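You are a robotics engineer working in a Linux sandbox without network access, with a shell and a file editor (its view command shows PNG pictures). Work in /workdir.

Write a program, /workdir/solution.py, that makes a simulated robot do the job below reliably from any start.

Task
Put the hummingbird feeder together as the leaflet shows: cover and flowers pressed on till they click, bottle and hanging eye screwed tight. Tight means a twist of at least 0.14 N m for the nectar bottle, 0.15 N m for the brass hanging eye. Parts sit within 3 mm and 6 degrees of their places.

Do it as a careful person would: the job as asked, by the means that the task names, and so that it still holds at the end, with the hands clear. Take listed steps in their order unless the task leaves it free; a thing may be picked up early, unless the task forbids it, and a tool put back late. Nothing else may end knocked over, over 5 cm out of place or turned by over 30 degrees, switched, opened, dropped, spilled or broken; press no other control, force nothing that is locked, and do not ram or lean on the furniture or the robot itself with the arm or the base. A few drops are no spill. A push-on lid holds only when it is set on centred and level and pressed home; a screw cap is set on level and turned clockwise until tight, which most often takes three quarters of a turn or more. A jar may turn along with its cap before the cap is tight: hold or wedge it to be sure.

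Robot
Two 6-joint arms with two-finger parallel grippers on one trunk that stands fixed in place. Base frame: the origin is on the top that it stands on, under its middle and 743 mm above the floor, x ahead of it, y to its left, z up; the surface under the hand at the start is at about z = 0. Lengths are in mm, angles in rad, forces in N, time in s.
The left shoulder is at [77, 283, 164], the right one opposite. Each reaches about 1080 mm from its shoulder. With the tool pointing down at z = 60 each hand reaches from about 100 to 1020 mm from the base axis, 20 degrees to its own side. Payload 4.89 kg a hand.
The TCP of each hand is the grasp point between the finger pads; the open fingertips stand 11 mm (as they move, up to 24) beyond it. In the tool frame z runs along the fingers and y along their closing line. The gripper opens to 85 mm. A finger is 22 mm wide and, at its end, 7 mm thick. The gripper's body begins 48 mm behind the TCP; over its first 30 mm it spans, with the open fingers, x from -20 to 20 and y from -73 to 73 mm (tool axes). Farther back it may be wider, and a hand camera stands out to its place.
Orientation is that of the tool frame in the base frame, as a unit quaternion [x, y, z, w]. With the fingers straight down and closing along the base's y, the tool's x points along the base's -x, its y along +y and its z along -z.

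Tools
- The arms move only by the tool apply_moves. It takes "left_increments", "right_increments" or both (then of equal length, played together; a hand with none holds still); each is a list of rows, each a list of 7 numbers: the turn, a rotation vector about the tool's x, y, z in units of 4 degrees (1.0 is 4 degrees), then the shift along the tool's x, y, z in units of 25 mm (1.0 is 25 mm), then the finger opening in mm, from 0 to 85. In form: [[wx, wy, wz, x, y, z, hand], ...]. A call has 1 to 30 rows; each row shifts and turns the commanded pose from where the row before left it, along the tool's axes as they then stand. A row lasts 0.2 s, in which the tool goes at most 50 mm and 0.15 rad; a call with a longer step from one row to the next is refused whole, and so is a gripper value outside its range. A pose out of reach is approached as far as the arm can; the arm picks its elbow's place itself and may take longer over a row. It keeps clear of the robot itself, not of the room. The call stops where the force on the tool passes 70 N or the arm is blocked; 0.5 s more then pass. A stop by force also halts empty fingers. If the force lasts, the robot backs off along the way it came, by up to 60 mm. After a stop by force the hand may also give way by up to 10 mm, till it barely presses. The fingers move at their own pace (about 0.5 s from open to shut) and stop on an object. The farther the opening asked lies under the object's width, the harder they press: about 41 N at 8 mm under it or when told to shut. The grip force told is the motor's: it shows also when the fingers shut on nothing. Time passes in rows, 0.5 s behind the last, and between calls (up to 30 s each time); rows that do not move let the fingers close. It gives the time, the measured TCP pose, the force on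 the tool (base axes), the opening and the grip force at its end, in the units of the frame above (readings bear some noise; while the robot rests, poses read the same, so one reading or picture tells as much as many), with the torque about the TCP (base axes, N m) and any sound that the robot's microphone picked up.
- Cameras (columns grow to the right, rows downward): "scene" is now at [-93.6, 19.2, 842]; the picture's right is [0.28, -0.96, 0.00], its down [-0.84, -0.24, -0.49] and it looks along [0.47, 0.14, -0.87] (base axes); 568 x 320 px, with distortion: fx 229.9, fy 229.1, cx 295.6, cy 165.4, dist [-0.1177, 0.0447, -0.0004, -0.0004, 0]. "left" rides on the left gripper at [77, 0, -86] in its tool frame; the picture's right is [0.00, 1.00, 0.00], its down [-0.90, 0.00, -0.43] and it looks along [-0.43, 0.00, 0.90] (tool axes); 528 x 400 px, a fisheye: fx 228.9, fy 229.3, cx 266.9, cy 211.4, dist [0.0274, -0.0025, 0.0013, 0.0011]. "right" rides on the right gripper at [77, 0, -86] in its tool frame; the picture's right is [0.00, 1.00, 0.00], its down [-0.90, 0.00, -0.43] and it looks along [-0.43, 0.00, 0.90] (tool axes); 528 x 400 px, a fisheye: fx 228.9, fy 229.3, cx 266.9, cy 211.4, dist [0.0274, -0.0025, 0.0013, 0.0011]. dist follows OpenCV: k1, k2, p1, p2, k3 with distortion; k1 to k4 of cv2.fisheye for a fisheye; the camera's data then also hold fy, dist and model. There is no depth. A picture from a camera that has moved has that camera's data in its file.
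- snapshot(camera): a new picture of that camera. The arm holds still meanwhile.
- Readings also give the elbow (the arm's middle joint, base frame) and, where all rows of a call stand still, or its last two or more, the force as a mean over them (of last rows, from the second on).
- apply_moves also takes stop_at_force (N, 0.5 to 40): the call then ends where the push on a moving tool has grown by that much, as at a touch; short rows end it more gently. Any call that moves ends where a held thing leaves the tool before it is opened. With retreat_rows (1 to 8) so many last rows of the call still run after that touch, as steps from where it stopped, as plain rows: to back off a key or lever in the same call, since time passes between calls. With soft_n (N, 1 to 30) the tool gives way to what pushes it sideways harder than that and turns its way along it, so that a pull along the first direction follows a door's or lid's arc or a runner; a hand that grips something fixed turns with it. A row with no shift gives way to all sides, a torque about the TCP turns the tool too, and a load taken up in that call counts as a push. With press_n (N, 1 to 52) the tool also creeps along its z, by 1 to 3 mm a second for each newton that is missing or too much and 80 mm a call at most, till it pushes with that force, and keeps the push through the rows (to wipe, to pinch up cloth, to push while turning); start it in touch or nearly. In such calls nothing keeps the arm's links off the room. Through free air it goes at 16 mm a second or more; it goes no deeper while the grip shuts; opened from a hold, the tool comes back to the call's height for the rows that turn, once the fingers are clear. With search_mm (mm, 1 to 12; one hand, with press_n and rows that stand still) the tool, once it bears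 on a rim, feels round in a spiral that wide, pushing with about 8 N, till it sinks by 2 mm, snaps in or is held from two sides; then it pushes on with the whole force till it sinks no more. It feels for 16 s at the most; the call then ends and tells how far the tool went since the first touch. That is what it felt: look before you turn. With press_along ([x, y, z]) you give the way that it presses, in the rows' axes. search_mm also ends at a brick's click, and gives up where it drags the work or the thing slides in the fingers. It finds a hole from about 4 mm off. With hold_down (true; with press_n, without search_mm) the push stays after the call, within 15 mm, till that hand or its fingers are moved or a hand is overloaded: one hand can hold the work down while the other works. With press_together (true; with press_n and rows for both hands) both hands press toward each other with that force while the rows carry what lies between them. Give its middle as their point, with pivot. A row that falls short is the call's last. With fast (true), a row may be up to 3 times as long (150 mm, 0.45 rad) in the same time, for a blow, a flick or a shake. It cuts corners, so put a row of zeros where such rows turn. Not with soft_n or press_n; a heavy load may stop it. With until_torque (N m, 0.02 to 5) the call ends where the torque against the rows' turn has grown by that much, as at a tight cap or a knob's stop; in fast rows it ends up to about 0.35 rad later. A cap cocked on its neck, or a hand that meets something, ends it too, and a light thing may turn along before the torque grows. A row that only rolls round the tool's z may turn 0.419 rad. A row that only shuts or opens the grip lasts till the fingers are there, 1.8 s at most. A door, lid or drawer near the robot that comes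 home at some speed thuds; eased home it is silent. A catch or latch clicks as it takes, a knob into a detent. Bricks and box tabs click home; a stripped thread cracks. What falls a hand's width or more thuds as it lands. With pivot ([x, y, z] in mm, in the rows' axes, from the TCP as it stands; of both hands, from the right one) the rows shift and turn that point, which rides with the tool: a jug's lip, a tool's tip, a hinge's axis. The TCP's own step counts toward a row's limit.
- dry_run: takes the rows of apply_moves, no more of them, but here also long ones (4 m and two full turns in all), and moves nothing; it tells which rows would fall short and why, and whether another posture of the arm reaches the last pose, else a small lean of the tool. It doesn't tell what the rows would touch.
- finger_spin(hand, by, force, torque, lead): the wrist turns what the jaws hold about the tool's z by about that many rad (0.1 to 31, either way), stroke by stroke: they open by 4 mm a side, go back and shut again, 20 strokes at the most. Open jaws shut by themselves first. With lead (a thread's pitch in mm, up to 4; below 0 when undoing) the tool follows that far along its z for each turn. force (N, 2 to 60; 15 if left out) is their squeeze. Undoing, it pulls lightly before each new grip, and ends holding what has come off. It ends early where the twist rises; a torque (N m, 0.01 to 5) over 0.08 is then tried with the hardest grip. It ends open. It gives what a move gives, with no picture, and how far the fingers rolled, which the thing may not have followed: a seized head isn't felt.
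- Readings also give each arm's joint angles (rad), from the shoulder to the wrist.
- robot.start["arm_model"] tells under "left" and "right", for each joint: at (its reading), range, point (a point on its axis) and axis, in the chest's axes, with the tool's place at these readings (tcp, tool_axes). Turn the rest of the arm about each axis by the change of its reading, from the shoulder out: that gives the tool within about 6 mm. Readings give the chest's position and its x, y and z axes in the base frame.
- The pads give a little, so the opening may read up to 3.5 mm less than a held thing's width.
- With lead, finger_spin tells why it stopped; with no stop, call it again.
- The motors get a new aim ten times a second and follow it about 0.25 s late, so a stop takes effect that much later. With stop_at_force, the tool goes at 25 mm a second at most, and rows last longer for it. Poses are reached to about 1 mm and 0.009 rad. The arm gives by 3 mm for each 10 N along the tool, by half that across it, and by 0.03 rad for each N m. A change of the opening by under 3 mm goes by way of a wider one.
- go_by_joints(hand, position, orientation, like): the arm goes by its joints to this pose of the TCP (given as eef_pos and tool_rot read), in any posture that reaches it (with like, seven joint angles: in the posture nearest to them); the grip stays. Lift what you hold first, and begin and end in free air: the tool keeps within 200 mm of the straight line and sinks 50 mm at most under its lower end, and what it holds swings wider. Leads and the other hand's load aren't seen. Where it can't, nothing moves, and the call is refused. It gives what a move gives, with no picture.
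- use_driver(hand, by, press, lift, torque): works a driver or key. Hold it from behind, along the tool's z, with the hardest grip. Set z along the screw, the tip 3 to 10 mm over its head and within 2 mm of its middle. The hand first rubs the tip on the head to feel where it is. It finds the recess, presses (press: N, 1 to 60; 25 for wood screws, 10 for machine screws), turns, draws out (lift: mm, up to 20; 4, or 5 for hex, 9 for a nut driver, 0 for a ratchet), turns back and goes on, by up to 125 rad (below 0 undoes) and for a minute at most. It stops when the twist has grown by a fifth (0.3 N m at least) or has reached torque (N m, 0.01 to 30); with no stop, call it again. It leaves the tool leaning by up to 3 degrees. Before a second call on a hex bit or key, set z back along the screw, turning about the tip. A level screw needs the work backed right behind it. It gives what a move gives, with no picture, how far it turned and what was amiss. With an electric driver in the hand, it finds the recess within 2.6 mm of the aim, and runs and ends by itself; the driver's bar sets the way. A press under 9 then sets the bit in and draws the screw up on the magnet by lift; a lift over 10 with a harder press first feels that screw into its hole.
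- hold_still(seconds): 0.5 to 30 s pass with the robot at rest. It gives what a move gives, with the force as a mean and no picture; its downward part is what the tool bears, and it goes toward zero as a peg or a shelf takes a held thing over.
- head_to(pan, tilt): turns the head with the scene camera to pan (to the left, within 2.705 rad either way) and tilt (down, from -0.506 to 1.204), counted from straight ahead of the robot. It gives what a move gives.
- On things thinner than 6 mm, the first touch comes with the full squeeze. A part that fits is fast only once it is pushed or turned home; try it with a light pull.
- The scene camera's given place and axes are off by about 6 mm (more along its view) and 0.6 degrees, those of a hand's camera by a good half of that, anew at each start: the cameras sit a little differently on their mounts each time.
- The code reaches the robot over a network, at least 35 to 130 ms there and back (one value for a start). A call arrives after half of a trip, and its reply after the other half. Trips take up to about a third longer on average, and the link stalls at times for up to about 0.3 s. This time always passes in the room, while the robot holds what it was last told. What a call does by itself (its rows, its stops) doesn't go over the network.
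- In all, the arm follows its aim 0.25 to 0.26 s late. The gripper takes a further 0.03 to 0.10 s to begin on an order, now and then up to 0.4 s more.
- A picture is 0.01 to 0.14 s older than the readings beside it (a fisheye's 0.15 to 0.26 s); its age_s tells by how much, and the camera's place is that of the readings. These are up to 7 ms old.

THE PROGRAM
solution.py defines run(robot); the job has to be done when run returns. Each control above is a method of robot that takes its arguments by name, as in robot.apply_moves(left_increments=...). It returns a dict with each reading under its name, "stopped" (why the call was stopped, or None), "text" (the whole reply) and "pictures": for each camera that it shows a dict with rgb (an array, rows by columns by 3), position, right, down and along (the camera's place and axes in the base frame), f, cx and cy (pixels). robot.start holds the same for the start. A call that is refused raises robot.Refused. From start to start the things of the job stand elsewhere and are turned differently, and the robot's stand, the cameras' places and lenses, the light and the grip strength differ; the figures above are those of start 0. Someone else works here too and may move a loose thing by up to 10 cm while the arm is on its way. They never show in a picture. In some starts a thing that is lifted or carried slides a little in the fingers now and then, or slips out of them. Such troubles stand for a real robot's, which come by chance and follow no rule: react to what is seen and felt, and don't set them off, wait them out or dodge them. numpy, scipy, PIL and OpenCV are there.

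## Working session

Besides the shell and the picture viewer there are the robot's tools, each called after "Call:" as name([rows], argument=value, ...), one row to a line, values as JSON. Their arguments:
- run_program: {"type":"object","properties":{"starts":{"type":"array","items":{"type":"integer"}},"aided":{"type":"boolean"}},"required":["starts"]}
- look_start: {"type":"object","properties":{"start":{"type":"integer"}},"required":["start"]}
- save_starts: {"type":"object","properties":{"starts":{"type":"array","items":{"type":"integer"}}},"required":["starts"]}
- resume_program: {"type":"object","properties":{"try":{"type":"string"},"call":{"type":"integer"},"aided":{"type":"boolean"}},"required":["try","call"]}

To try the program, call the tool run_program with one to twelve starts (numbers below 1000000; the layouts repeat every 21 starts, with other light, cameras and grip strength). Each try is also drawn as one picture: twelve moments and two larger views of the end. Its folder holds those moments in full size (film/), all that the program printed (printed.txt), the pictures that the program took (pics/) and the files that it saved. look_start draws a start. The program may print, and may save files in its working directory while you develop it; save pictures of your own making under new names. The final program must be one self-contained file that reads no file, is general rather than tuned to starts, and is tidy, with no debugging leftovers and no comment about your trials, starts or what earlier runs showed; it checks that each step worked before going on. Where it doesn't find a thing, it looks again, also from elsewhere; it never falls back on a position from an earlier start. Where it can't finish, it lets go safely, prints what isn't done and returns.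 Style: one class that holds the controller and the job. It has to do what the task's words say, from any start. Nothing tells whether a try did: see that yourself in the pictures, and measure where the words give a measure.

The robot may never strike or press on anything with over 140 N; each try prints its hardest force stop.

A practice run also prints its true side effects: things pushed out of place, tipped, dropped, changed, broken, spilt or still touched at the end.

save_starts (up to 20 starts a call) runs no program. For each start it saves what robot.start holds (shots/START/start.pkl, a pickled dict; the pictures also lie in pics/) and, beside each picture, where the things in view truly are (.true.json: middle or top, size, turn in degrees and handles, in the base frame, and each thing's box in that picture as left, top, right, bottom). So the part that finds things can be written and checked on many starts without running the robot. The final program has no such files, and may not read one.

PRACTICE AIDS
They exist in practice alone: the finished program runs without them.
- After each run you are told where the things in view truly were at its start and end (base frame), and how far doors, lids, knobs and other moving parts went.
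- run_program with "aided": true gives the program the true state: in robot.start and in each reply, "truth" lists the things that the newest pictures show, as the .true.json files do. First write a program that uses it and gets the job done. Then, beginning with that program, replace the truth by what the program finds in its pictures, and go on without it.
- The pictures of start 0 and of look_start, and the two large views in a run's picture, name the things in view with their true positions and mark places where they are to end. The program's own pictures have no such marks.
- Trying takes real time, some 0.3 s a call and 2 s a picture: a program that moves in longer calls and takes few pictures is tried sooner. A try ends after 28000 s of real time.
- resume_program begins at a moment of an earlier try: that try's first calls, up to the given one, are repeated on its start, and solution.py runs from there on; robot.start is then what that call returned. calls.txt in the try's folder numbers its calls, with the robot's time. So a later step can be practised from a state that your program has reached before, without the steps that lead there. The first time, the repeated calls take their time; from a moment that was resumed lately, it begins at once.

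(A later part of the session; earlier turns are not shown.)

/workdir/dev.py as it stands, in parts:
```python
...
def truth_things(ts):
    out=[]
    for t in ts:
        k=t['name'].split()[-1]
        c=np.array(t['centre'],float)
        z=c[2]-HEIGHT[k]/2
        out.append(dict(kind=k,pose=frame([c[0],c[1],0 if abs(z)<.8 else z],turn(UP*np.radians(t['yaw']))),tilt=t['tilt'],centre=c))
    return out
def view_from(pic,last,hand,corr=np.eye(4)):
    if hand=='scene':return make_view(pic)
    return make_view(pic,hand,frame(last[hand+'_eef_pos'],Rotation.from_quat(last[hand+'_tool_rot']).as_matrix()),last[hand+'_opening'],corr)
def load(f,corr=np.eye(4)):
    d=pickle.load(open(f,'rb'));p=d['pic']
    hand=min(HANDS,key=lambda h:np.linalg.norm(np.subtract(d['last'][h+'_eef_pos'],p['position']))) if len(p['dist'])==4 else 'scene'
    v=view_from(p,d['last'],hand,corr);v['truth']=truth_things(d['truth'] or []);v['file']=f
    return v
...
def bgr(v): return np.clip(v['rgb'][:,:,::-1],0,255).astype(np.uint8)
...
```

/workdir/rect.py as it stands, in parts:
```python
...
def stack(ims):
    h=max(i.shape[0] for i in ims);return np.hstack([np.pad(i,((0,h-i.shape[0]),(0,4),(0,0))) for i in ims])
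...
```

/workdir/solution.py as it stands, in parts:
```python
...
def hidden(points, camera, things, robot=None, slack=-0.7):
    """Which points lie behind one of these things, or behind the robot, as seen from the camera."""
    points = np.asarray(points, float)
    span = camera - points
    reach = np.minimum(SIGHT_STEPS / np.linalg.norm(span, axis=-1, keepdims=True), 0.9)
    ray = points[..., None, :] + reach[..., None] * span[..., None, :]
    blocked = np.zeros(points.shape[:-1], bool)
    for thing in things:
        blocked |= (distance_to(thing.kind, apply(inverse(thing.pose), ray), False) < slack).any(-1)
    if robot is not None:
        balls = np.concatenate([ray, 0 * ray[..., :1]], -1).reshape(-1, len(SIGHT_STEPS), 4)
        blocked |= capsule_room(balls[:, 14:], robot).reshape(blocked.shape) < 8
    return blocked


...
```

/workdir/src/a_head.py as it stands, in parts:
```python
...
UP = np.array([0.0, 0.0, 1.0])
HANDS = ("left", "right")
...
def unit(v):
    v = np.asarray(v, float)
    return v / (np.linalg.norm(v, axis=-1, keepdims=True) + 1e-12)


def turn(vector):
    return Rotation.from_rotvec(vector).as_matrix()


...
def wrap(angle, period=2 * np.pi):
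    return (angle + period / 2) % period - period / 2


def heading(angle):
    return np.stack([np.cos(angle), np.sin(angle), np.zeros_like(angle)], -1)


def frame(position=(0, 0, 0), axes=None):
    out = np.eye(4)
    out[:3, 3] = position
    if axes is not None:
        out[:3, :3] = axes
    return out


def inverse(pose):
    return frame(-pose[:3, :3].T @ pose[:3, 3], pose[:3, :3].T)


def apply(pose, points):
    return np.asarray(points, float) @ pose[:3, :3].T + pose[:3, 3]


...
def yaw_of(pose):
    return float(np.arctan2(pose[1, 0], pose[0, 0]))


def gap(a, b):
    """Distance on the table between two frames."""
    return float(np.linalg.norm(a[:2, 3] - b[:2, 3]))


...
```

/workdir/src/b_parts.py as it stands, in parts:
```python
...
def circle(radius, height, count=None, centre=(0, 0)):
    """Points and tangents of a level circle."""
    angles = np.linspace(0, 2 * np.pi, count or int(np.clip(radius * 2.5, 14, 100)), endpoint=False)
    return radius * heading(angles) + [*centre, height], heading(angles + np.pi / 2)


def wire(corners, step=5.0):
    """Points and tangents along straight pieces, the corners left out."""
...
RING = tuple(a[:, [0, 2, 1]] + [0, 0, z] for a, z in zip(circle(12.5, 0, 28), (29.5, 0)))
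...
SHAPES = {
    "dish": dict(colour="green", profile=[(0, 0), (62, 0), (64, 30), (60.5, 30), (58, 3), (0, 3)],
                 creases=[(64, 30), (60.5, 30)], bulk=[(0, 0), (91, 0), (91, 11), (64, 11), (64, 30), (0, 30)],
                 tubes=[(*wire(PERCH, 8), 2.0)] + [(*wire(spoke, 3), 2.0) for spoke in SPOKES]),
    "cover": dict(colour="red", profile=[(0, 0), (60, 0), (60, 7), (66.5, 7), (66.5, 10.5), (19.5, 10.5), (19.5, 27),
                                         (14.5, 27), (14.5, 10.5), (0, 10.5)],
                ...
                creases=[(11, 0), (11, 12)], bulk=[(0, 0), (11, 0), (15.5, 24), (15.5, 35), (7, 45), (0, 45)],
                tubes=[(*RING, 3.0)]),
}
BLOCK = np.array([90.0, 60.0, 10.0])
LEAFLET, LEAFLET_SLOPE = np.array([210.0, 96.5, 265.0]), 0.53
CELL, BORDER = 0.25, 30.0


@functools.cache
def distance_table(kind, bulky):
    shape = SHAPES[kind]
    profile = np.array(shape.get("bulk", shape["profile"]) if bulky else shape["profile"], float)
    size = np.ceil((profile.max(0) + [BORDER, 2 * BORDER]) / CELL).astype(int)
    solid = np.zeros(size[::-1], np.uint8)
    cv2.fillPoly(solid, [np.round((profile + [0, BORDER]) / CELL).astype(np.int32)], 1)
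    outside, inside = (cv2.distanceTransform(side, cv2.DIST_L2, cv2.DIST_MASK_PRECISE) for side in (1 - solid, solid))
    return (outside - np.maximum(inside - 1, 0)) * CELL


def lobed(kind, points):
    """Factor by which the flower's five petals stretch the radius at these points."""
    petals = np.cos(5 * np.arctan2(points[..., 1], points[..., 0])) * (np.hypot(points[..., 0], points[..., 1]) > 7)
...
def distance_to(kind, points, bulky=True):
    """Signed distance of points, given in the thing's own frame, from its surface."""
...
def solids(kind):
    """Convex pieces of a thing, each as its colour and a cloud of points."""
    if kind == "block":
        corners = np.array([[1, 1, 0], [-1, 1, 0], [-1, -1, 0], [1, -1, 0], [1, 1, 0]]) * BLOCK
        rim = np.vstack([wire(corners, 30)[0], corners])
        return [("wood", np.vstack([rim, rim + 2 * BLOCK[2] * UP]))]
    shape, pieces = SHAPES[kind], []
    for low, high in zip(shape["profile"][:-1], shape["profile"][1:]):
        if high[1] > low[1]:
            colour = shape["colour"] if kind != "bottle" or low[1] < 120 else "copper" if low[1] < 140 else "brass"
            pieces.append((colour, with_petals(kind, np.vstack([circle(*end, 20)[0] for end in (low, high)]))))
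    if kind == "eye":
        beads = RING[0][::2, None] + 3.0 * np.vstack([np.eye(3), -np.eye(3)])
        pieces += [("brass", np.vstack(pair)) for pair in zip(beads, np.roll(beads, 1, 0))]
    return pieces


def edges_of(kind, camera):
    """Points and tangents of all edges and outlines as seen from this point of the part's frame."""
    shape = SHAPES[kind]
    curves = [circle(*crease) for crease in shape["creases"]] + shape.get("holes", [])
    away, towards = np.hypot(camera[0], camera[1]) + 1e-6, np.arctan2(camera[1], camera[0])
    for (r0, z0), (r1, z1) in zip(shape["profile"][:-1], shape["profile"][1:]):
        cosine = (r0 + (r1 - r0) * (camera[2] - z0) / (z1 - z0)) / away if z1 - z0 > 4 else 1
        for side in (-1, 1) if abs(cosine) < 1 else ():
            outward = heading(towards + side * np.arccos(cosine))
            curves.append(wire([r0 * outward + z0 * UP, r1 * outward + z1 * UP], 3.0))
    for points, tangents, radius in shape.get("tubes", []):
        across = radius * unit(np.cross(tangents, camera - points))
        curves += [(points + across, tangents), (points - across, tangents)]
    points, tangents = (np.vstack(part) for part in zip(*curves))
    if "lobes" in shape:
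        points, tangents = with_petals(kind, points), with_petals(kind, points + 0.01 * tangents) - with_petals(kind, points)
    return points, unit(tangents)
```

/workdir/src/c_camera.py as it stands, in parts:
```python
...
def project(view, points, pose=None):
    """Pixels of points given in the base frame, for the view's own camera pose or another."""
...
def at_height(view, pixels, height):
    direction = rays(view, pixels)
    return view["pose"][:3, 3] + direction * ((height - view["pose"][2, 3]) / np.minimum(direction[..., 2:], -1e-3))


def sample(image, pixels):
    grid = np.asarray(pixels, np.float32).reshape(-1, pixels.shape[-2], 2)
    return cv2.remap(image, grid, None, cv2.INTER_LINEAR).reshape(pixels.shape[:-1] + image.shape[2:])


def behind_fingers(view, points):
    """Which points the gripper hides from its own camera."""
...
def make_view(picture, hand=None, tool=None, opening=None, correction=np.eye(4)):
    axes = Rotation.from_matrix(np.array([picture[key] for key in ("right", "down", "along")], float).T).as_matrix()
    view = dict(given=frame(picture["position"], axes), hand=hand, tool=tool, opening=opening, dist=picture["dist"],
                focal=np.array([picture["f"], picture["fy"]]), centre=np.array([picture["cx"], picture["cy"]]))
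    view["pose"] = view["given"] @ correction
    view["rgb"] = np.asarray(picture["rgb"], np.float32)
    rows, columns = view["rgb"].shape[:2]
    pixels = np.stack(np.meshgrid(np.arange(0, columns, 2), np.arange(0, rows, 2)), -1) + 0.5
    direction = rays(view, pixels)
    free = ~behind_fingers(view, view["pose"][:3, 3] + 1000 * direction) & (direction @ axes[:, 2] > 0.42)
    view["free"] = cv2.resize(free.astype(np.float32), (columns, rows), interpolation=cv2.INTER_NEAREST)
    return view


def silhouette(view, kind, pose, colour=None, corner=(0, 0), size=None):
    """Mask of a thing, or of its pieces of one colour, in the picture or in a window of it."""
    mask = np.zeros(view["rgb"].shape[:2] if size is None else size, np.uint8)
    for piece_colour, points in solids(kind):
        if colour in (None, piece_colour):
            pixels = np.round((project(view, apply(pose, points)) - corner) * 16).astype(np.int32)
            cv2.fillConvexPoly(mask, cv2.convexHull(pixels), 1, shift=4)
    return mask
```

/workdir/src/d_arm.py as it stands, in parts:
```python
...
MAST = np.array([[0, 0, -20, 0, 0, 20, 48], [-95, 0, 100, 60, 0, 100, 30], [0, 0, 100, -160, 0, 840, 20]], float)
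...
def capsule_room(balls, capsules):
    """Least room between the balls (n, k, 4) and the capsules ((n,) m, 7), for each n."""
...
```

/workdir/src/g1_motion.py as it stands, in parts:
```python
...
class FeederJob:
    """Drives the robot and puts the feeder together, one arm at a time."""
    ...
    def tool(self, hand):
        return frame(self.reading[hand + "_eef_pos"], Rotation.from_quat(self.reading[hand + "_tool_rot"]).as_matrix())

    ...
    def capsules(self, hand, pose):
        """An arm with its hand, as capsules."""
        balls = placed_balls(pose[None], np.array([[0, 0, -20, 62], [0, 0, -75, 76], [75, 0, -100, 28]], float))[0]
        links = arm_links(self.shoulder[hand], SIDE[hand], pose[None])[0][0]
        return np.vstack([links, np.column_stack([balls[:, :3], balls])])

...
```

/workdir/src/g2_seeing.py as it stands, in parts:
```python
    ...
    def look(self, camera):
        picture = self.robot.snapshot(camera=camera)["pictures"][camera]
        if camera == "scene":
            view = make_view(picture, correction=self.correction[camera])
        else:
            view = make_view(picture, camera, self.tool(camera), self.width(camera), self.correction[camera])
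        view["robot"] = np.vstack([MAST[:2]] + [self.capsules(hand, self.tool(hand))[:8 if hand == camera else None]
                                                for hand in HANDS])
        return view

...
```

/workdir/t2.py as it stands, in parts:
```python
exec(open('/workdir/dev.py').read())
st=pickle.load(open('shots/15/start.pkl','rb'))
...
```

Call:
run_program(starts=[22,24,25,26,28,30,32,35,36,37,39,41], aided=true)

```text
start 22: the program ran to its end; ended at 62 s after 29 calls; force stops 0; side effects: none; picture: runs/021_start22/film.png
truly, at the start (base frame, mm): nectar dish middle [218.0, 139.0, 15.0], turned 179.0 degrees; copper rain roof middle [308.0, 609.0, 18.0], turned 80.0 degrees; ant moat cup middle [212.0, 277.0, 14.0], turned 3.0 degrees; feeder cover middle [306.0, 410.0, 14.0], turned -47.0 degrees; feeding flower middle [445.0, 243.0, 10.0], turned -92.0 degrees; feeding flower middle [186.0, -133.0, 10.0], turned 70.0 degrees; feeding flower middle [382.0, 113.0, 10.0], turned 125.0 degrees; feeding flower middle [376.0, -5.0, 12.0], turned 78.0 degrees; nectar bottle middle [459.0, -40.0, 96.0], turned 5.0 degrees; brass hanging eye middle [447.0, 461.0, 23.0], turned 96.0 degrees; drying block middle [297.0, -69.0, 10.0], turned -82.0 degrees
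truly, at the end (base frame, mm): nectar dish middle [218.0, 139.0, 15.0], turned 179.0 degrees; copper rain roof middle [308.0, 609.0, 18.0], turned 80.0 degrees; ant moat cup middle [212.0, 277.0, 14.0], turned 3.0 degrees; feeder cover middle [306.0, 410.0, 14.0], turned -47.0 degrees; feeding flower middle [445.0, 243.0, 10.0], turned -92.0 degrees; feeding flower middle [186.0, -133.0, 10.0], turned 70.0 degrees; feeding flower middle [382.0, 113.0, 10.0], turned 125.0 degrees; feeding flower middle [376.0, -5.0, 12.0], turned 78.0 degrees; nectar bottle middle [459.0, -40.0, 96.0], turned 5.0 degrees; brass hanging eye middle [447.0, 461.0, 23.0], turned 96.0 degrees; leaflet middle [633.0, 449.0, 133.0], turned -108.0 degrees
True True True True True 61.7

start 24: the program ran to its end; ended at 54 s after 28 calls; force stops 0; side effects: none; picture: runs/021_start24/film.png
truly, at the start (base frame, mm): nectar dish middle [330.0, 32.0, 15.0], turned 3.0 degrees; copper rain roof middle [299.0, 527.0, 18.0], turned -56.0 degrees; ant moat cup middle [247.0, 348.0, 14.0], turned -88.0 degrees; feeder cover middle [136.0, 231.0, 14.0], turned -84.0 degrees; feeding flower middle [372.0, 163.0, 10.0], turned 178.0 degrees; feeding flower middle [176.0, 45.0, 10.0], turned 141.0 degrees; feeding flower middle [152.0, 106.0, 10.0], turned -40.0 degrees; feeding flower middle [148.0, -35.0, 10.0], turned -62.0 degrees; nectar bottle middle [221.0, -193.0, 96.0], turned 52.0 degrees; brass hanging eye middle [389.0, 242.0, 23.0], turned -149.0 degrees; leaflet middle [611.0, 308.0, 133.0], turned -97.0 degrees; drying block middle [308.0, -186.0, 10.0], turned -113.0 degrees
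truly, at the end (base frame, mm): nectar dish middle [330.0, 32.0, 15.0], turned 3.0 degrees; copper rain roof middle [299.0, 527.0, 18.0], turned -56.0 degrees; ant moat cup middle [247.0, 348.0, 14.0], turned -88.0 degrees; feeder cover middle [136.0, 231.0, 14.0], turned -84.0 degrees; feeding flower middle [372.0, 163.0, 10.0], turned 178.0 degrees; feeding flower middle [176.0, 45.0, 10.0], turned 141.0 degrees; feeding flower middle [152.0, 106.0, 10.0], turned -40.0 degrees; feeding flower middle [148.0, -35.0, 10.0], turned -62.0 degrees; nectar bottle middle [221.0, -193.0, 96.0], turned 52.0 degrees; brass hanging eye middle [389.0, 242.0, 23.0], turned -149.0 degrees; leaflet middle [611.0, 308.0, 133.0], turned -97.0 degrees
True True True True True 54.0

start 25: the program ran to its end; ended at 56 s after 29 calls; force stops 0; side effects: none; picture: runs/021_start25/film.png
truly, at the start (base frame, mm): nectar dish middle [238.0, 35.0, 15.0], turned -87.0 degrees; copper rain roof middle [211.0, 450.0, 18.0], turned 171.0 degrees; ant moat cup middle [318.0, 315.0, 14.0], turned -141.0 degrees; feeder cover middle [159.0, 260.0, 14.0], turned -102.0 degrees; feeding flower middle [98.0, -183.0, 10.0], turned -146.0 degrees; feeding flower middle [95.0, -50.0, 10.0], turned -170.0 degrees; feeding flower middle [78.0, -208.0, 10.0], turned -102.0 degrees; nectar bottle middle [410.0, -139.0, 96.0], turned -172.0 degrees; brass hanging eye middle [310.0, 205.0, 23.0], turned -93.0 degrees; leaflet middle [504.0, 352.0, 133.0], turned -86.0 degrees
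truly, at the end (base frame, mm): nectar dish middle [238.0, 35.0, 15.0], turned -87.0 degrees; copper rain roof middle [211.0, 450.0, 18.0], turned 171.0 degrees; ant moat cup middle [318.0, 315.0, 14.0], turned -141.0 degrees; feeder cover middle [159.0, 260.0, 14.0], turned -102.0 degrees; feeding flower middle [98.0, -183.0, 10.0], turned -146.0 degrees; feeding flower middle [95.0, -50.0, 10.0], turned -170.0 degrees; feeding flower middle [78.0, -208.0, 10.0], turned -102.0 degrees; nectar bottle middle [410.0, -139.0, 96.0], turned -172.0 degrees; brass hanging eye middle [310.0, 205.0, 23.0], turned -93.0 degrees; leaflet middle [504.0, 352.0, 133.0], turned -86.0 degrees
True True True True True 56.4

start 26: the program ran to its end; ended at 72 s after 29 calls; force stops 0; side effects: none; picture: runs/021_start26/film.png
truly, at the start (base frame, mm): nectar dish middle [267.0, 157.0, 15.0], turned -70.0 degrees; copper rain roof middle [367.0, 587.0, 18.0], turned -83.0 degrees; ant moat cup middle [200.0, 427.0, 14.0], turned -177.0 degrees; feeder cover middle [363.0, 381.0, 14.0], turned 28.0 degrees; feeding flower middle [411.0, -116.0, 10.0], turned 7.0 degrees; feeding flower middle [187.0, -75.0, 10.0], turned -118.0 degrees; feeding flower middle [338.0, -182.0, 10.0], turned -173.0 degrees; feeding flower middle [226.0, -149.0, 10.0], turned -147.0 degrees; nectar bottle middle [330.0, -65.0, 102.0], turned -90.0 degrees; brass hanging eye middle [149.0, 345.0, 23.0], turned -86.0 degrees; leaflet middle [621.0, 471.0, 133.0], turned -92.0 degrees; drying block middle [305.0, -65.0, 10.0], turned -90.0 degrees
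truly, at the end (base frame, mm): nectar dish middle [267.0, 157.0, 15.0], turned -70.0 degrees; copper rain roof middle [367.0, 587.0, 18.0], turned -83.0 degrees; ant moat cup middle [200.0, 427.0, 14.0], turned -177.0 degrees; feeder cover middle [363.0, 381.0, 14.0], turned 28.0 degrees; feeding flower middle [411.0, -116.0, 10.0], turned 7.0 degrees; feeding flower middle [187.0, -75.0, 10.0], turned -118.0 degrees; feeding flower middle [338.0, -182.0, 10.0], turned -173.0 degrees; feeding flower middle [226.0, -149.0, 10.0], turned -147.0 degrees; nectar bottle middle [330.0, -65.0, 102.0], turned -90.0 degrees; brass hanging eye middle [149.0, 345.0, 23.0], turned -86.0 degrees; leaflet middle [621.0, 471.0, 133.0], turned -92.0 degrees
True True True True True eye [149. 345.] the right hand gets no view of the eye
72.1

start 28: the program ran to its end; ended at 55 s after 29 calls; force stops 0; side effects: none; picture: runs/021_start28/film.png
truly, at the start (base frame, mm): nectar dish middle [306.0, 135.0, 15.0], turned -90.0 degrees; copper rain roof middle [287.0, 653.0, 18.0], turned -161.0 degrees; ant moat cup middle [109.0, 294.0, 14.0], turned 174.0 degrees; feeder cover middle [327.0, 356.0, 14.0], turned -4.0 degrees; feeding flower middle [287.0, -183.0, 10.0], turned 178.0 degrees; feeding flower middle [389.0, -67.0, 12.0], turned 56.0 degrees; feeding flower middle [380.0, -156.0, 9.0], turned 31.0 degrees; feeding flower middle [425.0, 9.0, 10.0], turned -106.0 degrees; nectar bottle middle [186.0, -37.0, 96.0], turned -21.0 degrees; brass hanging eye middle [351.0, 499.0, 23.0], turned 60.0 degrees; leaflet middle [564.0, 377.0, 133.0], turned -77.0 degrees; drying block middle [305.0, -65.0, 10.0], turned -90.0 degrees
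truly, at the end (base frame, mm): nectar dish middle [306.0, 135.0, 15.0], turned -90.0 degrees; copper rain roof middle [287.0, 653.0, 18.0], turned -161.0 degrees; ant moat cup middle [109.0, 294.0, 14.0], turned 174.0 degrees; feeder cover middle [327.0, 356.0, 14.0], turned -4.0 degrees; feeding flower middle [287.0, -183.0, 10.0], turned 178.0 degrees; feeding flower middle [389.0, -67.0, 12.0], turned 56.0 degrees; feeding flower middle [380.0, -156.0, 9.0], turned 31.0 degrees; feeding flower middle [425.0, 9.0, 10.0], turned -106.0 degrees; nectar bottle middle [186.0, -37.0, 96.0], turned -21.0 degrees; brass hanging eye middle [351.0, 499.0, 23.0], turned 60.0 degrees; leaflet middle [564.0, 377.0, 133.0], turned -77.0 degrees
True True True True True 55.1

start 30: the program ran to its end; ended at 56 s after 28 calls; force stops 0; side effects: none; picture: runs/021_start30/film.png
truly, at the start (base frame, mm): nectar dish middle [325.0, 149.0, 15.0], turned -90.0 degrees; copper rain roof middle [282.0, 643.0, 18.0], turned -118.0 degrees; ant moat cup middle [183.0, 326.0, 14.0], turned -9.0 degrees; feeder cover middle [378.0, 377.0, 14.0], turned 21.0 degrees; feeding flower middle [456.0, 205.0, 10.0], turned 180.0 degrees; feeding flower middle [402.0, -63.0, 10.0], turned 172.0 degrees; feeding flower middle [343.0, -187.0, 9.0], turned 136.0 degrees; feeding flower middle [197.0, 101.0, 10.0], turned 136.0 degrees; nectar bottle middle [122.0, -124.0, 96.0], turned -145.0 degrees; brass hanging eye middle [181.0, 211.0, 23.0], turned 10.0 degrees; leaflet middle [625.0, 382.0, 133.0], turned -93.0 degrees; drying block middle [305.0, -65.0, 10.0], turned -90.0 degrees
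truly, at the end (base frame, mm): nectar dish middle [325.0, 149.0, 15.0], turned -90.0 degrees; copper rain roof middle [282.0, 643.0, 18.0], turned -118.0 degrees; ant moat cup middle [183.0, 326.0, 14.0], turned -9.0 degrees; feeder cover middle [378.0, 377.0, 14.0], turned 21.0 degrees; feeding flower middle [456.0, 205.0, 10.0], turned 180.0 degrees; feeding flower middle [402.0, -63.0, 10.0], turned 172.0 degrees; feeding flower middle [343.0, -187.0, 9.0], turned 136.0 degrees; feeding flower middle [197.0, 101.0, 10.0], turned 136.0 degrees; nectar bottle middle [122.0, -124.0, 96.0], turned -145.0 degrees; brass hanging eye middle [181.0, 211.0, 23.0], turned 10.0 degrees; drying block middle [305.0, -65.0, 10.0], turned -90.0 degrees; leaflet middle [625.0, 382.0, 133.0], turned -93.0 degrees
True True True True True 55.4

start 32: the program ran to its end; ended at 56 s after 28 calls; force stops 0; side effects: none; picture: runs/021_start32/film.png
truly, at the start (base frame, mm): nectar dish middle [280.0, 91.0, 15.0], turned -90.0 degrees; copper rain roof middle [380.0, 577.0, 18.0], turned 56.0 degrees; ant moat cup middle [170.0, 373.0, 14.0], turned 123.0 degrees; feeder cover middle [345.0, 317.0, 14.0], turned -101.0 degrees; feeding flower middle [448.0, 66.0, 10.0], turned 65.0 degrees; feeding flower middle [222.0, -172.0, 10.0], turned 166.0 degrees; feeding flower middle [352.0, -91.0, 10.0], turned 14.0 degrees; feeding flower middle [172.0, -50.0, 10.0], turned -90.0 degrees; nectar bottle middle [500.0, -128.0, 96.0], turned -80.0 degrees; brass hanging eye middle [103.0, 226.0, 23.0], turned 138.0 degrees; leaflet middle [629.0, 403.0, 133.0], turned -97.0 degrees; drying block middle [417.0, -127.0, 10.0], turned -110.0 degrees
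truly, at the end (base frame, mm): nectar dish middle [280.0, 91.0, 15.0], turned -90.0 degrees; copper rain roof middle [380.0, 577.0, 18.0], turned 56.0 degrees; ant moat cup middle [170.0, 373.0, 14.0], turned 123.0 degrees; feeder cover middle [345.0, 317.0, 14.0], turned -101.0 degrees; feeding flower middle [448.0, 66.0, 10.0], turned 65.0 degrees; feeding flower middle [222.0, -172.0, 10.0], turned 166.0 degrees; feeding flower middle [352.0, -91.0, 10.0], turned 14.0 degrees; feeding flower middle [172.0, -50.0, 10.0], turned -90.0 degrees; nectar bottle middle [500.0, -128.0, 96.0], turned -80.0 degrees; brass hanging eye middle [103.0, 226.0, 23.0], turned 138.0 degrees; drying block middle [417.0, -127.0, 10.0], turned -110.0 degrees
True True True True True 55.5

start 35: the program crashed; ended at 26 s after 14 calls; force stops 0; side effects: none; picture: runs/021_start35/film.png
truly, at the start (base frame, mm): nectar dish middle [253.0, 121.0, 15.0], turned 44.0 degrees; copper rain roof middle [-108.0, -119.0, 18.0], turned -65.0 degrees; ant moat cup middle [96.0, -238.0, 14.0], turned 167.0 degrees; feeder cover middle [153.0, -80.0, 14.0], turned -43.0 degrees; feeding flower middle [321.0, 361.0, 10.0], turned -142.0 degrees; feeding flower middle [494.0, 334.0, 10.0], turned -127.0 degrees; feeding flower middle [182.0, 250.0, 10.0], turned -121.0 degrees; feeding flower middle [332.0, 4.0, 10.0], turned 106.0 degrees; nectar bottle middle [463.0, 81.0, 96.0], turned 166.0 degrees; brass hanging eye middle [117.0, 21.0, 23.0], turned 53.0 degrees; drying block middle [396.0, 262.0, 10.0], turned 45.0 degrees
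truly, at the end (base frame, mm): nectar dish middle [253.0, 121.0, 15.0], turned 44.0 degrees; copper rain roof middle [-108.0, -119.0, 18.0], turned -65.0 degrees; ant moat cup middle [96.0, -238.0, 14.0], turned 167.0 degrees; feeder cover middle [153.0, -80.0, 14.0], turned -43.0 degrees; feeding flower middle [321.0, 361.0, 10.0], turned -142.0 degrees; feeding flower middle [494.0, 334.0, 10.0], turned -127.0 degrees; feeding flower middle [182.0, 250.0, 10.0], turned -121.0 degrees; feeding flower middle [332.0, 4.0, 10.0], turned 106.0 degrees; nectar bottle middle [463.0, 81.0, 96.0], turned 166.0 degrees; brass hanging eye middle [117.0, 21.0, 23.0], turned 53.0 degrees
True True True True True Traceback (most recent call last):
  File "<frozen runpy>", line 203, in _run_module_as_main
  File "<frozen runpy>", line 88, in _run_code
  File "solution.py", line 666, in run
    h='left' if t.pose[1,3]>250 and t.pose[0,3]>280 and j.of_kind('leaflet')[0].pose[0,3]>0 else 'right'
                                                        ~~~~~~~~~~~~~~~~~~~~^^^
IndexError: list index out of range

start 36: the program ran to its end; ended at 49 s after 27 calls; force stops 0; side effects: none; picture: runs/021_start36/film.png
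truly, at the start (base frame, mm): nectar dish middle [260.0, 30.0, 15.0], turned 142.0 degrees; copper rain roof middle [-163.0, -289.0, 18.0], turned 141.0 degrees; ant moat cup middle [233.0, -179.0, 14.0], turned 33.0 degrees; feeder cover middle [78.0, -121.0, 14.0], turned 45.0 degrees; feeding flower middle [525.0, 138.0, 10.0], turned 15.0 degrees; feeding flower middle [318.0, 206.0, 10.0], turned 98.0 degrees; feeding flower middle [361.0, 252.0, 10.0], turned 118.0 degrees; feeding flower middle [298.0, 274.0, 10.0], turned 75.0 degrees; nectar bottle middle [422.0, -68.0, 96.0], turned 32.0 degrees; brass hanging eye middle [107.0, -11.0, 23.0], turned 148.0 degrees; drying block middle [407.0, 189.0, 10.0], turned 44.0 degrees
truly, at the end (base frame, mm): nectar dish middle [260.0, 30.0, 15.0], turned 142.0 degrees; copper rain roof middle [-163.0, -289.0, 18.0], turned 141.0 degrees; ant moat cup middle [233.0, -179.0, 14.0], turned 33.0 degrees; feeder cover middle [78.0, -121.0, 14.0], turned 45.0 degrees; feeding flower middle [525.0, 138.0, 10.0], turned 15.0 degrees; feeding flower middle [318.0, 206.0, 10.0], turned 98.0 degrees; feeding flower middle [361.0, 252.0, 10.0], turned 118.0 degrees; feeding flower middle [298.0, 274.0, 10.0], turned 75.0 degrees; nectar bottle middle [422.0, -68.0, 96.0], turned 32.0 degrees; brass hanging eye middle [107.0, -11.0, 23.0], turned 148.0 degrees; drying block middle [407.0, 189.0, 10.0], turned 44.0 degrees
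True True True True True 49.1

start 37: the program ran to its end; ended at 62 s after 30 calls; force stops 0; side effects: none; picture: runs/021_start37/film.png
truly, at the start (base frame, mm): nectar dish middle [271.0, 154.0, 15.0], turned 94.0 degrees; copper rain roof middle [242.0, 495.0, 18.0], turned 87.0 degrees; ant moat cup middle [473.0, 290.0, 14.0], turned 101.0 degrees; feeder cover middle [305.0, 340.0, 14.0], turned -90.0 degrees; feeding flower middle [434.0, 163.0, 10.0], turned 140.0 degrees; feeding flower middle [258.0, -159.0, 12.0], turned 134.0 degrees; feeding flower middle [434.0, 110.0, 10.0], turned -39.0 degrees; feeding flower middle [170.0, -74.0, 10.0], turned 26.0 degrees; nectar bottle middle [456.0, -64.0, 96.0], turned 101.0 degrees; brass hanging eye middle [126.0, 260.0, 23.0], turned -140.0 degrees; leaflet middle [657.0, 361.0, 133.0], turned -86.0 degrees; drying block middle [335.0, -59.0, 10.0], turned -96.0 degrees
truly, at the end (base frame, mm): nectar dish middle [271.0, 154.0, 15.0], turned 94.0 degrees; copper rain roof middle [242.0, 495.0, 18.0], turned 87.0 degrees; ant moat cup middle [473.0, 290.0, 14.0], turned 101.0 degrees; feeder cover middle [305.0, 340.0, 14.0], turned -90.0 degrees; feeding flower middle [434.0, 163.0, 10.0], turned 140.0 degrees; feeding flower middle [258.0, -159.0, 12.0], turned 134.0 degrees; feeding flower middle [434.0, 110.0, 10.0], turned -39.0 degrees; feeding flower middle [170.0, -74.0, 10.0], turned 26.0 degrees; nectar bottle middle [456.0, -64.0, 96.0], turned 101.0 degrees; brass hanging eye middle [126.0, 260.0, 23.0], turned -140.0 degrees; leaflet middle [657.0, 361.0, 133.0], turned -86.0 degrees; drying block middle [335.0, -59.0, 10.0], turned -96.0 degrees
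True True True True True 62.1

start 39: the program crashed; ended at 26 s after 14 calls; force stops 0; side effects: none; picture: runs/021_start39/film.png
truly, at the start (base frame, mm): nectar dish middle [239.0, 29.0, 15.0], turned 41.0 degrees; copper rain roof middle [-82.0, -186.0, 18.0], turned -23.0 degrees; ant moat cup middle [292.0, -239.0, 14.0], turned -138.0 degrees; feeder cover middle [95.0, -106.0, 14.0], turned 42.0 degrees; feeding flower middle [385.0, 304.0, 10.0], turned 35.0 degrees; feeding flower middle [503.0, 103.0, 10.0], turned -86.0 degrees; feeding flower middle [273.0, 235.0, 10.0], turned 158.0 degrees; feeding flower middle [400.0, 65.0, 10.0], turned -73.0 degrees; nectar bottle middle [584.0, 211.0, 96.0], turned -131.0 degrees; brass hanging eye middle [97.0, 138.0, 23.0], turned -139.0 degrees; drying block middle [396.0, 204.0, 10.0], turned 46.0 degrees
truly, at the end (base frame, mm): nectar dish middle [239.0, 29.0, 15.0], turned 41.0 degrees; copper rain roof middle [-82.0, -186.0, 18.0], turned -23.0 degrees; ant moat cup middle [292.0, -239.0, 14.0], turned -138.0 degrees; feeder cover middle [95.0, -106.0, 14.0], turned 42.0 degrees; feeding flower middle [385.0, 304.0, 10.0], turned 35.0 degrees; feeding flower middle [503.0, 103.0, 10.0], turned -86.0 degrees; feeding flower middle [273.0, 235.0, 10.0], turned 158.0 degrees; feeding flower middle [400.0, 65.0, 10.0], turned -73.0 degrees; nectar bottle middle [584.0, 211.0, 96.0], turned -131.0 degrees; brass hanging eye middle [97.0, 138.0, 23.0], turned -139.0 degrees
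True True True True True Traceback (most recent call last):
  File "<frozen runpy>", line 203, in _run_module_as_main
  File "<frozen runpy>", line 88, in _run_code
  File "solution.py", line 666, in run
    h='left' if t.pose[1,3]>250 and t.pose[0,3]>280 and j.of_kind('leaflet')[0].pose[0,3]>0 else 'right'
                                                        ~~~~~~~~~~~~~~~~~~~~^^^
IndexError: list index out of range

start 41: the program ran to its end; ended at 63 s after 28 calls; force stops 0; side effects: none; picture: runs/021_start41/film.png
truly, at the start (base frame, mm): nectar dish middle [318.0, 149.0, 15.0], turned -100.0 degrees; copper rain roof middle [279.0, 582.0, 18.0], turned -77.0 degrees; ant moat cup middle [389.0, 306.0, 14.0], turned -155.0 degrees; feeder cover middle [113.0, 261.0, 14.0], turned 87.0 degrees; feeding flower middle [173.0, 96.0, 10.0], turned -49.0 degrees; feeding flower middle [457.0, 171.0, 10.0], turned 23.0 degrees; feeding flower middle [164.0, -46.0, 10.0], turned -107.0 degrees; feeding flower middle [426.0, -56.0, 10.0], turned -13.0 degrees; nectar bottle middle [182.0, -161.0, 96.0], turned 108.0 degrees; brass hanging eye middle [483.0, 305.0, 23.0], turned -36.0 degrees; leaflet middle [631.0, 373.0, 133.0], turned -89.0 degrees; drying block middle [305.0, -65.0, 10.0], turned -90.0 degrees
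truly, at the end (base frame, mm): nectar dish middle [318.0, 149.0, 15.0], turned -100.0 degrees; copper rain roof middle [279.0, 582.0, 18.0], turned -77.0 degrees; ant moat cup middle [389.0, 306.0, 14.0], turned -155.0 degrees; feeder cover middle [113.0, 261.0, 14.0], turned 87.0 degrees; feeding flower middle [173.0, 96.0, 10.0], turned -49.0 degrees; feeding flower middle [457.0, 171.0, 10.0], turned 23.0 degrees; nectar bottle middle [182.0, -161.0, 96.0], turned 108.0 degrees; brass hanging eye middle [483.0, 305.0, 23.0], turned -36.0 degrees; leaflet middle [631.0, 373.0, 133.0], turned -89.0 degrees
True True True True True roof [279. 582.] the right hand gets no view of the roof
62.8
```

```bash
cd /workdir; cat > src/e_vision.py <<'E'


# ---------------------------------------------------------------- finding things by colour

# Hue from, hue to (degrees), least and most saturation, with the table taken as white.
COLOURS = {"red": (-16, 11, 0.42, 2), "copper": (11, 25, 0.42, 2), "wood": (21, 35, 0.45, 2), "yellow": (35, 62, 0.4, 2),
           "brass": (34, 62, 0.36, 2), "green": (85, 190, 0.16, 2), "pink": (-70, 9, 0.14, 0.68), "ink": (-20, 30, 0.3, 2)}
# Coloured and blank spots (across, up) on the leaflet's face.
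SPOTS = [("green", -155, 185), ("ink", -52, 198), ("ink", 52, 183), ("ink", -153, 128), ("ink", -52, 118),
         ("ink", -100, 52), ("ink", -100, 25), ("ink", 88, 40), ("ink", 118, 40), ("ink", 103, 55), ("ink", 103, 26)]
BLANKS = [(155, 120), (0, 40), (-165, 40), (45, 35), (165, 40), (-103, 122), (0, 120), (105, 110), (112, 195), (-50, 45)]
SIGHT_STEPS = np.concatenate([np.geomspace(2, 60, 16), np.arange(75, 300, 15), np.arange(300, 800, 40)])


def evidence(view, colour):
    """How much each pixel looks like this colour, from 0 to 1."""
    if "hsv" not in view:
        pixels = view["rgb"][::4, ::4][view["table"][::2, ::2]] + 1.0
        plain = pixels[np.log(pixels).std(1) < 0.2]
        plain = plain[plain.mean(1) > 0.6 * np.percentile(plain.mean(1), 80)] if len(plain) > 50 else np.ones((1, 3)) * 160
        balanced = cv2.GaussianBlur(view["rgb"], (0, 0), 0.6) / np.median(plain, 0).astype(np.float32)
        view["hsv"] = cv2.split(cv2.cvtColor(balanced, cv2.COLOR_RGB2HSV))
    if colour not in view:
        (hue, saturation, value), (first, last, least, most) = view["hsv"], COLOURS[colour]
        inside = (last - first) / 2 - abs(wrap(hue - (first + last) / 2, 360))
        steps = [inside / 6, (saturation - least) / (0.6 * least), (most - saturation) / 0.15, (value - 0.14) / 0.08]
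        view[colour] = (np.clip(np.min(steps, axis=0) + 0.5, 0, 1) * view["free"]).astype(np.float32)
    return view[colour]


def hidden(points, camera, things, robot=None, slack=-0.7):
    """Which points lie behind one of these things, or behind the robot, as seen from the camera."""
    points = np.asarray(points, float)
    span = camera - points
    reach = np.minimum(SIGHT_STEPS / np.linalg.norm(span, axis=-1, keepdims=True), 0.9)
    ray = points[..., None, :] + reach[..., None] * span[..., None, :]
    blocked = np.zeros(points.shape[:-1], bool)
    for thing in things:
        blocked |= (distance_to(thing.kind, apply(inverse(thing.pose), ray), False) < slack).any(-1)
    if robot is not None:
        balls = np.concatenate([ray, 0 * ray[..., :1]], -1).reshape(-1, len(SIGHT_STEPS), 4)
        blocked |= capsule_room(balls[:, 10:], robot).reshape(blocked.shape) < 0
    return blocked


def in_sight(view, points, things=()):
    pixels = project(view, points)
    rows, columns = view["free"].shape
    framed = ((pixels > 2) & (pixels < [columns - 3, rows - 3])).all(-1)
    framed &= unit(points - view["pose"][:3, 3]) @ view["pose"][:3, 2] > (0.43 if view["hand"] else 0.5)
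    return framed & ~behind_fingers(view, points) & ~hidden(points, view["pose"][:3, 3], things, view["robot"])


def window(view, kind, pose):
    """The colours round a thing's place in a picture, enlarged or shrunk to a handy size."""
    middle, radius = apply(pose, extent(kind)[0]), extent(kind)[1]
    distance = np.linalg.norm(middle - view["pose"][:3, 3])
    zoom = 20 / (view["focal"][0] * radius / distance)
    corner = project(view, middle) - 40 / zoom
    pixels = np.stack(np.meshgrid(np.arange(80), np.arange(80)), -1) / zoom + corner
    colours = {colour: sample(evidence(view, colour), pixels) for colour, _ in solids(kind)}
    return dict(view=view, corner=corner, zoom=zoom, colours=colours, free=sample(view["free"], pixels),
                weight=min(1.0, 12 * radius / distance))


def likeness(windows, kind, pose, doubt=0.0):
    """Overlap of a thing's outline with its colours, averaged over the views in which it shows."""
    total, weights, clouds = 0.0, doubt + 1e-6, solids(kind)
    points = apply(pose, np.vstack([cloud for _, cloud in clouds]))
    for part in windows:
        pixels = np.round((project(part["view"], points) - part["corner"]) * part["zoom"] * 16).astype(np.int32)
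        mask, first, colours = np.zeros((80, 80), np.uint8), 0, list(part["colours"])
        for colour, cloud in clouds:
            cv2.fillConvexPoly(mask, cv2.convexHull(pixels[first:first + len(cloud)]), 1 + colours.index(colour), shift=4)
            first += len(cloud)
        around = (cv2.dilate(mask, np.ones((9, 9), np.uint8)) > 0) & (mask == 0)
        area = part["free"][mask > 0].sum()
        inside = sum(part["colours"][colour][mask == 1 + number].sum() for number, colour in enumerate(colours))
        weight = part["weight"] * area / max(np.count_nonzero(mask), 1)
        total += weight * inside / (area + part["colours"][colours[0]][around].sum() + 1e-6)
        weights += weight
    return total / weights


def climb(score, start, steps, halvings=3):
    """Pattern search for a peak of the score. Gives its height and its place."""
    place, steps = np.array(start, float), np.diag(steps)
    best = score(place)
    for _ in range(halvings + 1):
        for _ in range(6):
            before = best
            for step in steps:
                for trial in (place + step, place - step):
                    value = score(trial)
                    if value > best:
                        best, place = value, trial
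                        break
            if best == before:
                break
        steps = steps / 2
    return best, place


def blobs(view, colour, height, smallest, largest):
    """Places at this height of the patches of a colour whose thickness is right, as radii in mm."""
    depth = cv2.GaussianBlur(cv2.distanceTransform((evidence(view, colour) > 0.3).astype(np.uint8), cv2.DIST_L2, 3), (0, 0), 0.8)
    rows, columns = np.nonzero((depth >= cv2.dilate(depth, np.ones((7, 7), np.uint8))) & (depth > 0.55))
    points = at_height(view, np.column_stack([columns, rows]), height)
    radius = depth[rows, columns] * np.linalg.norm(points - view["pose"][:3, 3], axis=1) / view["focal"][0]
    return points[(radius > smallest) & (radius < largest) & (np.hypot(points[:, 0] - 200, points[:, 1] - 100) < 720)]


def resting(kind, middle, tilt, bearing, spin=0.0, floor=0.0):
    """Pose of a thing that rests on the floor with its middle over this place and its axis tipped towards a bearing."""
    axes = turn(UP * bearing) @ turn([0, tilt, 0]) @ turn(UP * spin)
    lowest = min((cloud @ axes[2]).min() for _, cloud in solids(kind))
    return frame([*(middle[:2] - axes[:2] @ extent(kind)[0]), floor - lowest], axes)


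def candidates(kind, views, things, tilts=(0.0,), near=None):
    """Places where the views agree on a thing of this kind, the likeliest first, as (score, pose)."""
    colour, height, radius = SHAPES[kind]["blob"]
    seeds = []
    for seed in np.vstack([blobs(view, colour, min(height, radius) if any(tilts) else height, 0.25 * radius, 1.7 * radius)
                           for view in views]):
        wanted = near is None or np.linalg.norm(seed[:2] - near[:2]) < 150
        if wanted and all(np.linalg.norm(seed - other) > 0.6 * radius for other in seeds):
            seeds.append(seed)
    starts = []
    sights = np.array([in_sight(view, np.reshape(seeds, (-1, 3)), things) for view in views]).T if seeds else []
    for seed, sight in zip(seeds, sights):
        windows = [window(view, kind, resting(kind, seed, tilts[0], 0.0)) for view, shows in zip(views, sight) if shows]
        doubt = 0.3 * np.mean([part["weight"] for part in windows] or [1]) * (len(views) > 2)
        for tilt in tilts:
            count = 8 if kind in ("block", "eye") or 0 < tilt < 3 else 1
            score, bearing = max((likeness(windows, kind, resting(kind, seed, tilt, bearing, SPIN_AT_REST), doubt), bearing)
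                                 for bearing in np.arange(count) * np.pi / (4 if tilt else 8))
            starts.append((score, windows, doubt, tilt, [*seed[:2], bearing], count > 1))
    found = []
    for _, windows, doubt, tilt, start, turns in sorted(starts, key=lambda start: -start[0])[:12]:
        def pose_at(place):
            return resting(kind, place, tilt, place[2] if turns else 0.0, SPIN_AT_REST)
        score, place = climb(lambda place: likeness(windows, kind, pose_at(place), doubt), start[:2 + turns],
                             [0.3 * radius, 0.3 * radius, 0.2][:2 + turns])
        found.append((score, pose_at(place)))
    kept = []
    for score, pose in sorted(found, key=lambda entry: -entry[0]):
        if all(np.linalg.norm(middle_of(kind, pose) - middle_of(kind, other)) > 1.5 * radius for _, other in kept):
            kept.append((score, pose))
    return kept


def find_leaflet(views):
    """The leaflet's pose by the drawings on its face, and the share of them that agrees."""
    flat = np.array([spot[1:] for spot in SPOTS] + BLANKS, float)
    face = np.column_stack([flat[:, 0], LEAFLET_SLOPE * flat[:, 1] - LEAFLET[1], flat[:, 1]])
    maps = [{colour: cv2.GaussianBlur(evidence(view, colour), (0, 0), 1.5) for colour in ("ink", "green")} for view in views]

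    def score(places):
        places = np.reshape(places, (-1, 3))
        across, back = heading(places[:, 2])[:, None], heading(places[:, 2] + np.pi / 2)[:, None]
        points = (places * [1, 1, 0])[:, None] + face[:, :1] * across + face[:, 1:2] * back + face[:, 2:] * UP
        total, seen = np.zeros((2,) + points.shape[:2])
        for view, colours in zip(views, maps):
            pixels = project(view, points)
            facing = unit(view["pose"][:3, 3] - points[:, 5]) * (LEAFLET_SLOPE * UP - back[:, 0])
            shows = sample(view["free"], pixels) * (facing.sum(1, keepdims=True) > 0.3)
            value = sample(colours["ink"], pixels)
            value[:, 0] = sample(colours["green"], pixels[:, :1])[:, 0]
            total, seen = total + shows * value, seen + shows
        share = total / (seen + 0.3)
        return share[:, :len(SPOTS)].mean(1) - 1.5 * share[:, len(SPOTS):].mean(1)

    disc = face[7:11].mean(0)
    anchors = np.vstack([blobs(view, "ink", disc[2], 10, 40) for view in views] + [np.zeros((1, 3))])
    yaws = np.arange(72) * np.pi / 36
    offsets = disc[0] * heading(yaws) + disc[1] * heading(yaws + np.pi / 2)
    places = ((anchors[:, None] - offsets) * [1, 1, 0] + yaws[:, None] * UP).reshape(-1, 3)
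    best, place = max((climb(lambda place: score(place)[0], start, [6, 6, 0.04], 2)
                       for start in places[np.argsort(-score(places))[:3]]), key=lambda entry: entry[0])
    return best, frame([*place[:2], 0], turn(UP * place[2]))
E
python3 - <<'E'
p='/workdir/src/c_camera.py';s=open(p).read()
s=s[:s.index("\n\ndef silhouette")]
s=s.replace('''    view["free"] = cv2.resize(''','''    ground = view["pose"][:2, 3] - direction[..., :2] * view["pose"][2, 3] / np.minimum(direction[..., 2:], -1e-3)
    view["table"] = free & (abs(ground - [300, 120]) < [240, 400]).all(-1)
    view["free"] = cv2.resize(''').replace("@ axes[:, 2] > 0.42","@ axes[:, 2] > (0.42 if hand else 0.5)")
open(p,'w').write(s)
p='/workdir/src/b_parts.py';s=open(p).read()
for k,b in dict(dish='("green", 18, 55)',cover='("red", 10, 55)',flower='("yellow", 14, 12)',bottle='("copper", 128, 22)',roof='("copper", 10, 55)',cup='("red", 18, 22)',eye='("brass", 10, 10)').items():
    import re
    s=re.sub(r'"%s": dict\(colour="\w+", '%k,'"%s": dict(blob=%s, '%(k,b),s)
s=s.replace('''                tubes=[(*RING, 3.0)]),
''','''                tubes=[(*RING, 3.0)]),
    "block": dict(blob=("wood", 20, 55)),
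''')
s=s.replace('''colour = shape["colour"] if kind != "bottle" or low[1] < 120 else "copper" if low[1] < 140 else "brass"''','''colour = shape["blob"][0] if kind != "bottle" else "pink" if low[1] < 120 else "copper" if low[1] < 140 else "brass"''')
s=s.replace('''def edges_of(''','''@functools.cache
def extent(kind):
    """Middle of a thing in its own frame, and the radius of a ball round it."""
    points = np.vstack([cloud for _, cloud in solids(kind)])
    middle = UP * points[:, 2].max() / 2
    return middle, np.linalg.norm(points - middle, axis=1).max()


def middle_of(kind, pose):
    return apply(pose, extent(kind)[0])


def edges_of(''')
s=s.replace("CELL, BORDER =","SPIN_AT_REST = np.pi / 2\nCELL, BORDER =")
open(p,'w').write(s)
p='/workdir/dev.py';s=open(p).read()
s=s.replace('''def view_from(pic,last,hand,corr=np.eye(4)):
    if hand=='scene':return make_view(pic)
    return make_view(''','''JOB=FeederJob(SimpleNamespace(start=pickle.load(open('/workdir/shots/0/start.pkl','rb'))))
def view_from(pic,last,hand,corr=np.eye(4)):
    v=view_from0(pic,last,hand,corr);JOB.reading=last
    v["robot"]=np.vstack([MAST[:2]]+[JOB.capsules(h,JOB.tool(h))[:7 if h==hand else None] for h in HANDS]);return v
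def draw(v,things,im=None,sc=1):
    im=cv2.resize(bgr(v),None,fx=sc,fy=sc,interpolation=cv2.INTER_CUBIC) if im is None else im
    for k,p in things:
        if k=='leaflet':P=wire(np.array([[-210,-96,0],[210,-96,0],[210,44,265],[-210,44,265],[-210,-96,0.]]),10)[0]
        elif k=='block':P=solids(k)[0][1]
        else:
            P=edges_of(k,apply(inverse(p),v['pose'][:3,3]))[0];P=P[~hidden(apply(p,P),v['pose'][:3,3],[SimpleNamespace(kind=k,pose=p)])]
        for q in (project(v,apply(p,P))+.5)*sc-.5:
            if abs(q).max()<1e4:cv2.circle(im,tuple(np.round(q).astype(int)),0 if sc<3 else 1,(255,255,0),-1)
    return im
def view_from0(pic,last,hand,corr=np.eye(4)):
    if hand=='scene':return make_view(pic)
    return make_view(''')
open(p,'w').write(s)
p='/workdir/src/g2_seeing.py';s=open(p).read()
s=s.replace("[:8 if hand","[:7 if hand");open(p,'w').write(s)
E
cat > t3.py <<'E'
exec(open('/workdir/dev.py').read())
for d in sorted(glob.glob('runs/021_*')):
    if len(sys.argv)>1 and d.split('start')[1] not in sys.argv[1:]:continue
    t0=time.time();V=[load(f) for f in sorted(glob.glob(d+'/*survey*.pkl'))];T=truth_things(pickle.load(open(d+'/all.pk','rb')))
    s,p=find_leaflet(V);L=[t for t in T if t['kind']=='leaflet']
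    out=f"{d[-2:]} leaf {s:.2f} "+(f"{gap(p,L[0]['pose']):.0f}mm {np.degrees(wrap(yaw_of(p)-yaw_of(L[0]['pose']))):.0f}d" if L else f"{p[:2,3]}{np.degrees(yaw_of(p)):.0f}")
    things=[SimpleNamespace(kind='leaflet',pose=p)]
    for k in ['dish','cover','roof','block','bottle','cup','flower','eye']:
        C=candidates(k,V,things);out+=f' |{k[:3]}'
        for s,p in C[:6 if k=='flower' else 2]:
            t=min(T,key=lambda t:np.linalg.norm(t['centre'][:2]-p[:2,3]));e=np.linalg.norm(t['centre'][:2]-p[:2,3])
            if s>.12:out+=f" {s*100:.0f}"+(f"({e:.0f})" if t['kind']==k and e<25 else '['+(t['kind'][:2] if e<40 else 'x')+']')
    print(out,f'{time.time()-t0:.0f}s')
E
python3 t3.py
```

```text
22 leaf 0.47 11mm -1d |dis 76(2) 59[x] |cov 80(2) 14[cu] |roo 72(4) |blo 83(4) |bot 57(4) 31[x] |cup 69[x] 65(2) |flo 69(2) 68(1) 67(2) 52(3) 48[ey] |eye 59[fl] 55(2) 8s
24 leaf 0.75 3mm -1d |dis 82(2) 50[x] |cov 83(4) 14[cu] |roo 68(6) 25[bl] |blo 76(2) 23[ro] |bot 56(3) 18[x] |cup 66[x] 63(5) |flo 70(3) 68(3) 68(2) 67(3) 48[ey] 13[bo] |eye 58[fl] 58[fl] 10s
25 leaf 0.66 4mm -1d |dis 77(2) 50[x] |cov 80(1) 14[cu] |roo 72(4) 15[bl] |blo 83(3) 21[ro] |bot 52(3) 19[x] |cup 69(2) |flo 66(1) 65(3) 65(4) 56(5) 50[ey] 14[x] |eye 58[fl] 56(2) 8s
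26 leaf 0.66 6mm -1d |dis 80(3) 64[x] |cov 86(2) 15[x] |roo 54(2) 30[fl] |blo 69(2) 19[ro] |bot 55(3) 31[ro] |cup 67(2) 65[x] |flo 71(2) 69(3) 65(0) 49(2) 48[ey] |eye 60[fl] 60[fl] 8s
28 leaf 0.66 12mm -0d |dis 79(6) 64[x] |cov 86(6) 15[x] |roo 74(11) 17[x] |blo 84(1) 17[x] |bot 49(4) 20[x] |cup 67[co] 66(11) |flo 61(3) 57(1) 56(3) 54(2) 47[ey] |eye 56[fl] 55[fl] 7s
30 leaf 0.63 12mm -3d |dis 76(4) 65[x] |cov 83(4) 15[cu] |roo 69(4) 16[bl] |blo 82(6) 22[ro] |bot 48(2) 19[x] |cup 67(6) 64[x] |flo 62(6) 60(6) 59(5) 59(7) 46[ey] |eye 53[fl] 51[fl] 8s
32 leaf 0.53 5mm -1d |dis 76(2) 54[x] |cov 83(2) 15[cu] |roo 67(4) 12[x] |blo 81(5) 20[ro] |bot 54(8) 16[x] |cup 66[co] 64(4) |flo 66(4) 63(4) 62(4) 61(5) 43[ey] |eye 55[fl] 53[fl] 9s
35 leaf 0.46 [-184.47  185.92]55 |dis 81(1) 40[x] |cov 62(6) 16[x] |roo 48(5) 14[x] |blo 85(1) 20[ro] |bot 68[x] 59(3) |cup 64[x] 63(3) |flo 68(2) 68(2) 67(2) 64(3) 46[ey] |eye 60[fl] 58[fl] 10s
36 leaf 0.47 [-203.43   97.95]53 |dis 81(3) 30[x] |cov 82(4) 13[cu] |roo 69(3) |blo 84(1) 21[ro] |bot 53(3) 18[x] |cup 70[x] 55(3) |flo 65(5) 64(4) 61(3) 60(4) 48[ey] |eye 56[fl] 54(4) 11s
37 leaf 0.73 7mm -1d |dis 79(1) 68[x] |cov 86(2) 15[cu] |roo 68(2) 13[x] |blo 84(2) 18[ro] |bot 55(1) 26[x] |cup 71(1) 70[x] |flo 72(2) 71(2) 69(2) 60(5) 50[ey] |eye 56[fl] 56[fl] 11s
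39 leaf 0.47 [ 179.86 -170.95]5 |dis 78(5) 69[x] |cov |roo 69(11) 14[x] |blo 83(7) 21[ro] |bot 58(3) 33[x] |cup 18[x] 15[x] |flo 67(4) 65(5) 64(4) 64(7) 46[ey] |eye 56[fl] 56[fl] 10s
41 leaf 0.63 8mm 0d |dis 79(1) 64[x] |cov 78(3) 16[cu] |roo 69(5) 16[x] |blo 83(5) 21[ro] |bot 52(7) 20[x] |cup 70(2) 69[co] |flo 63(1) 62(4) 61(5) 61(6) 45[ey] |eye 54[fl] 54[fl] 12s
```

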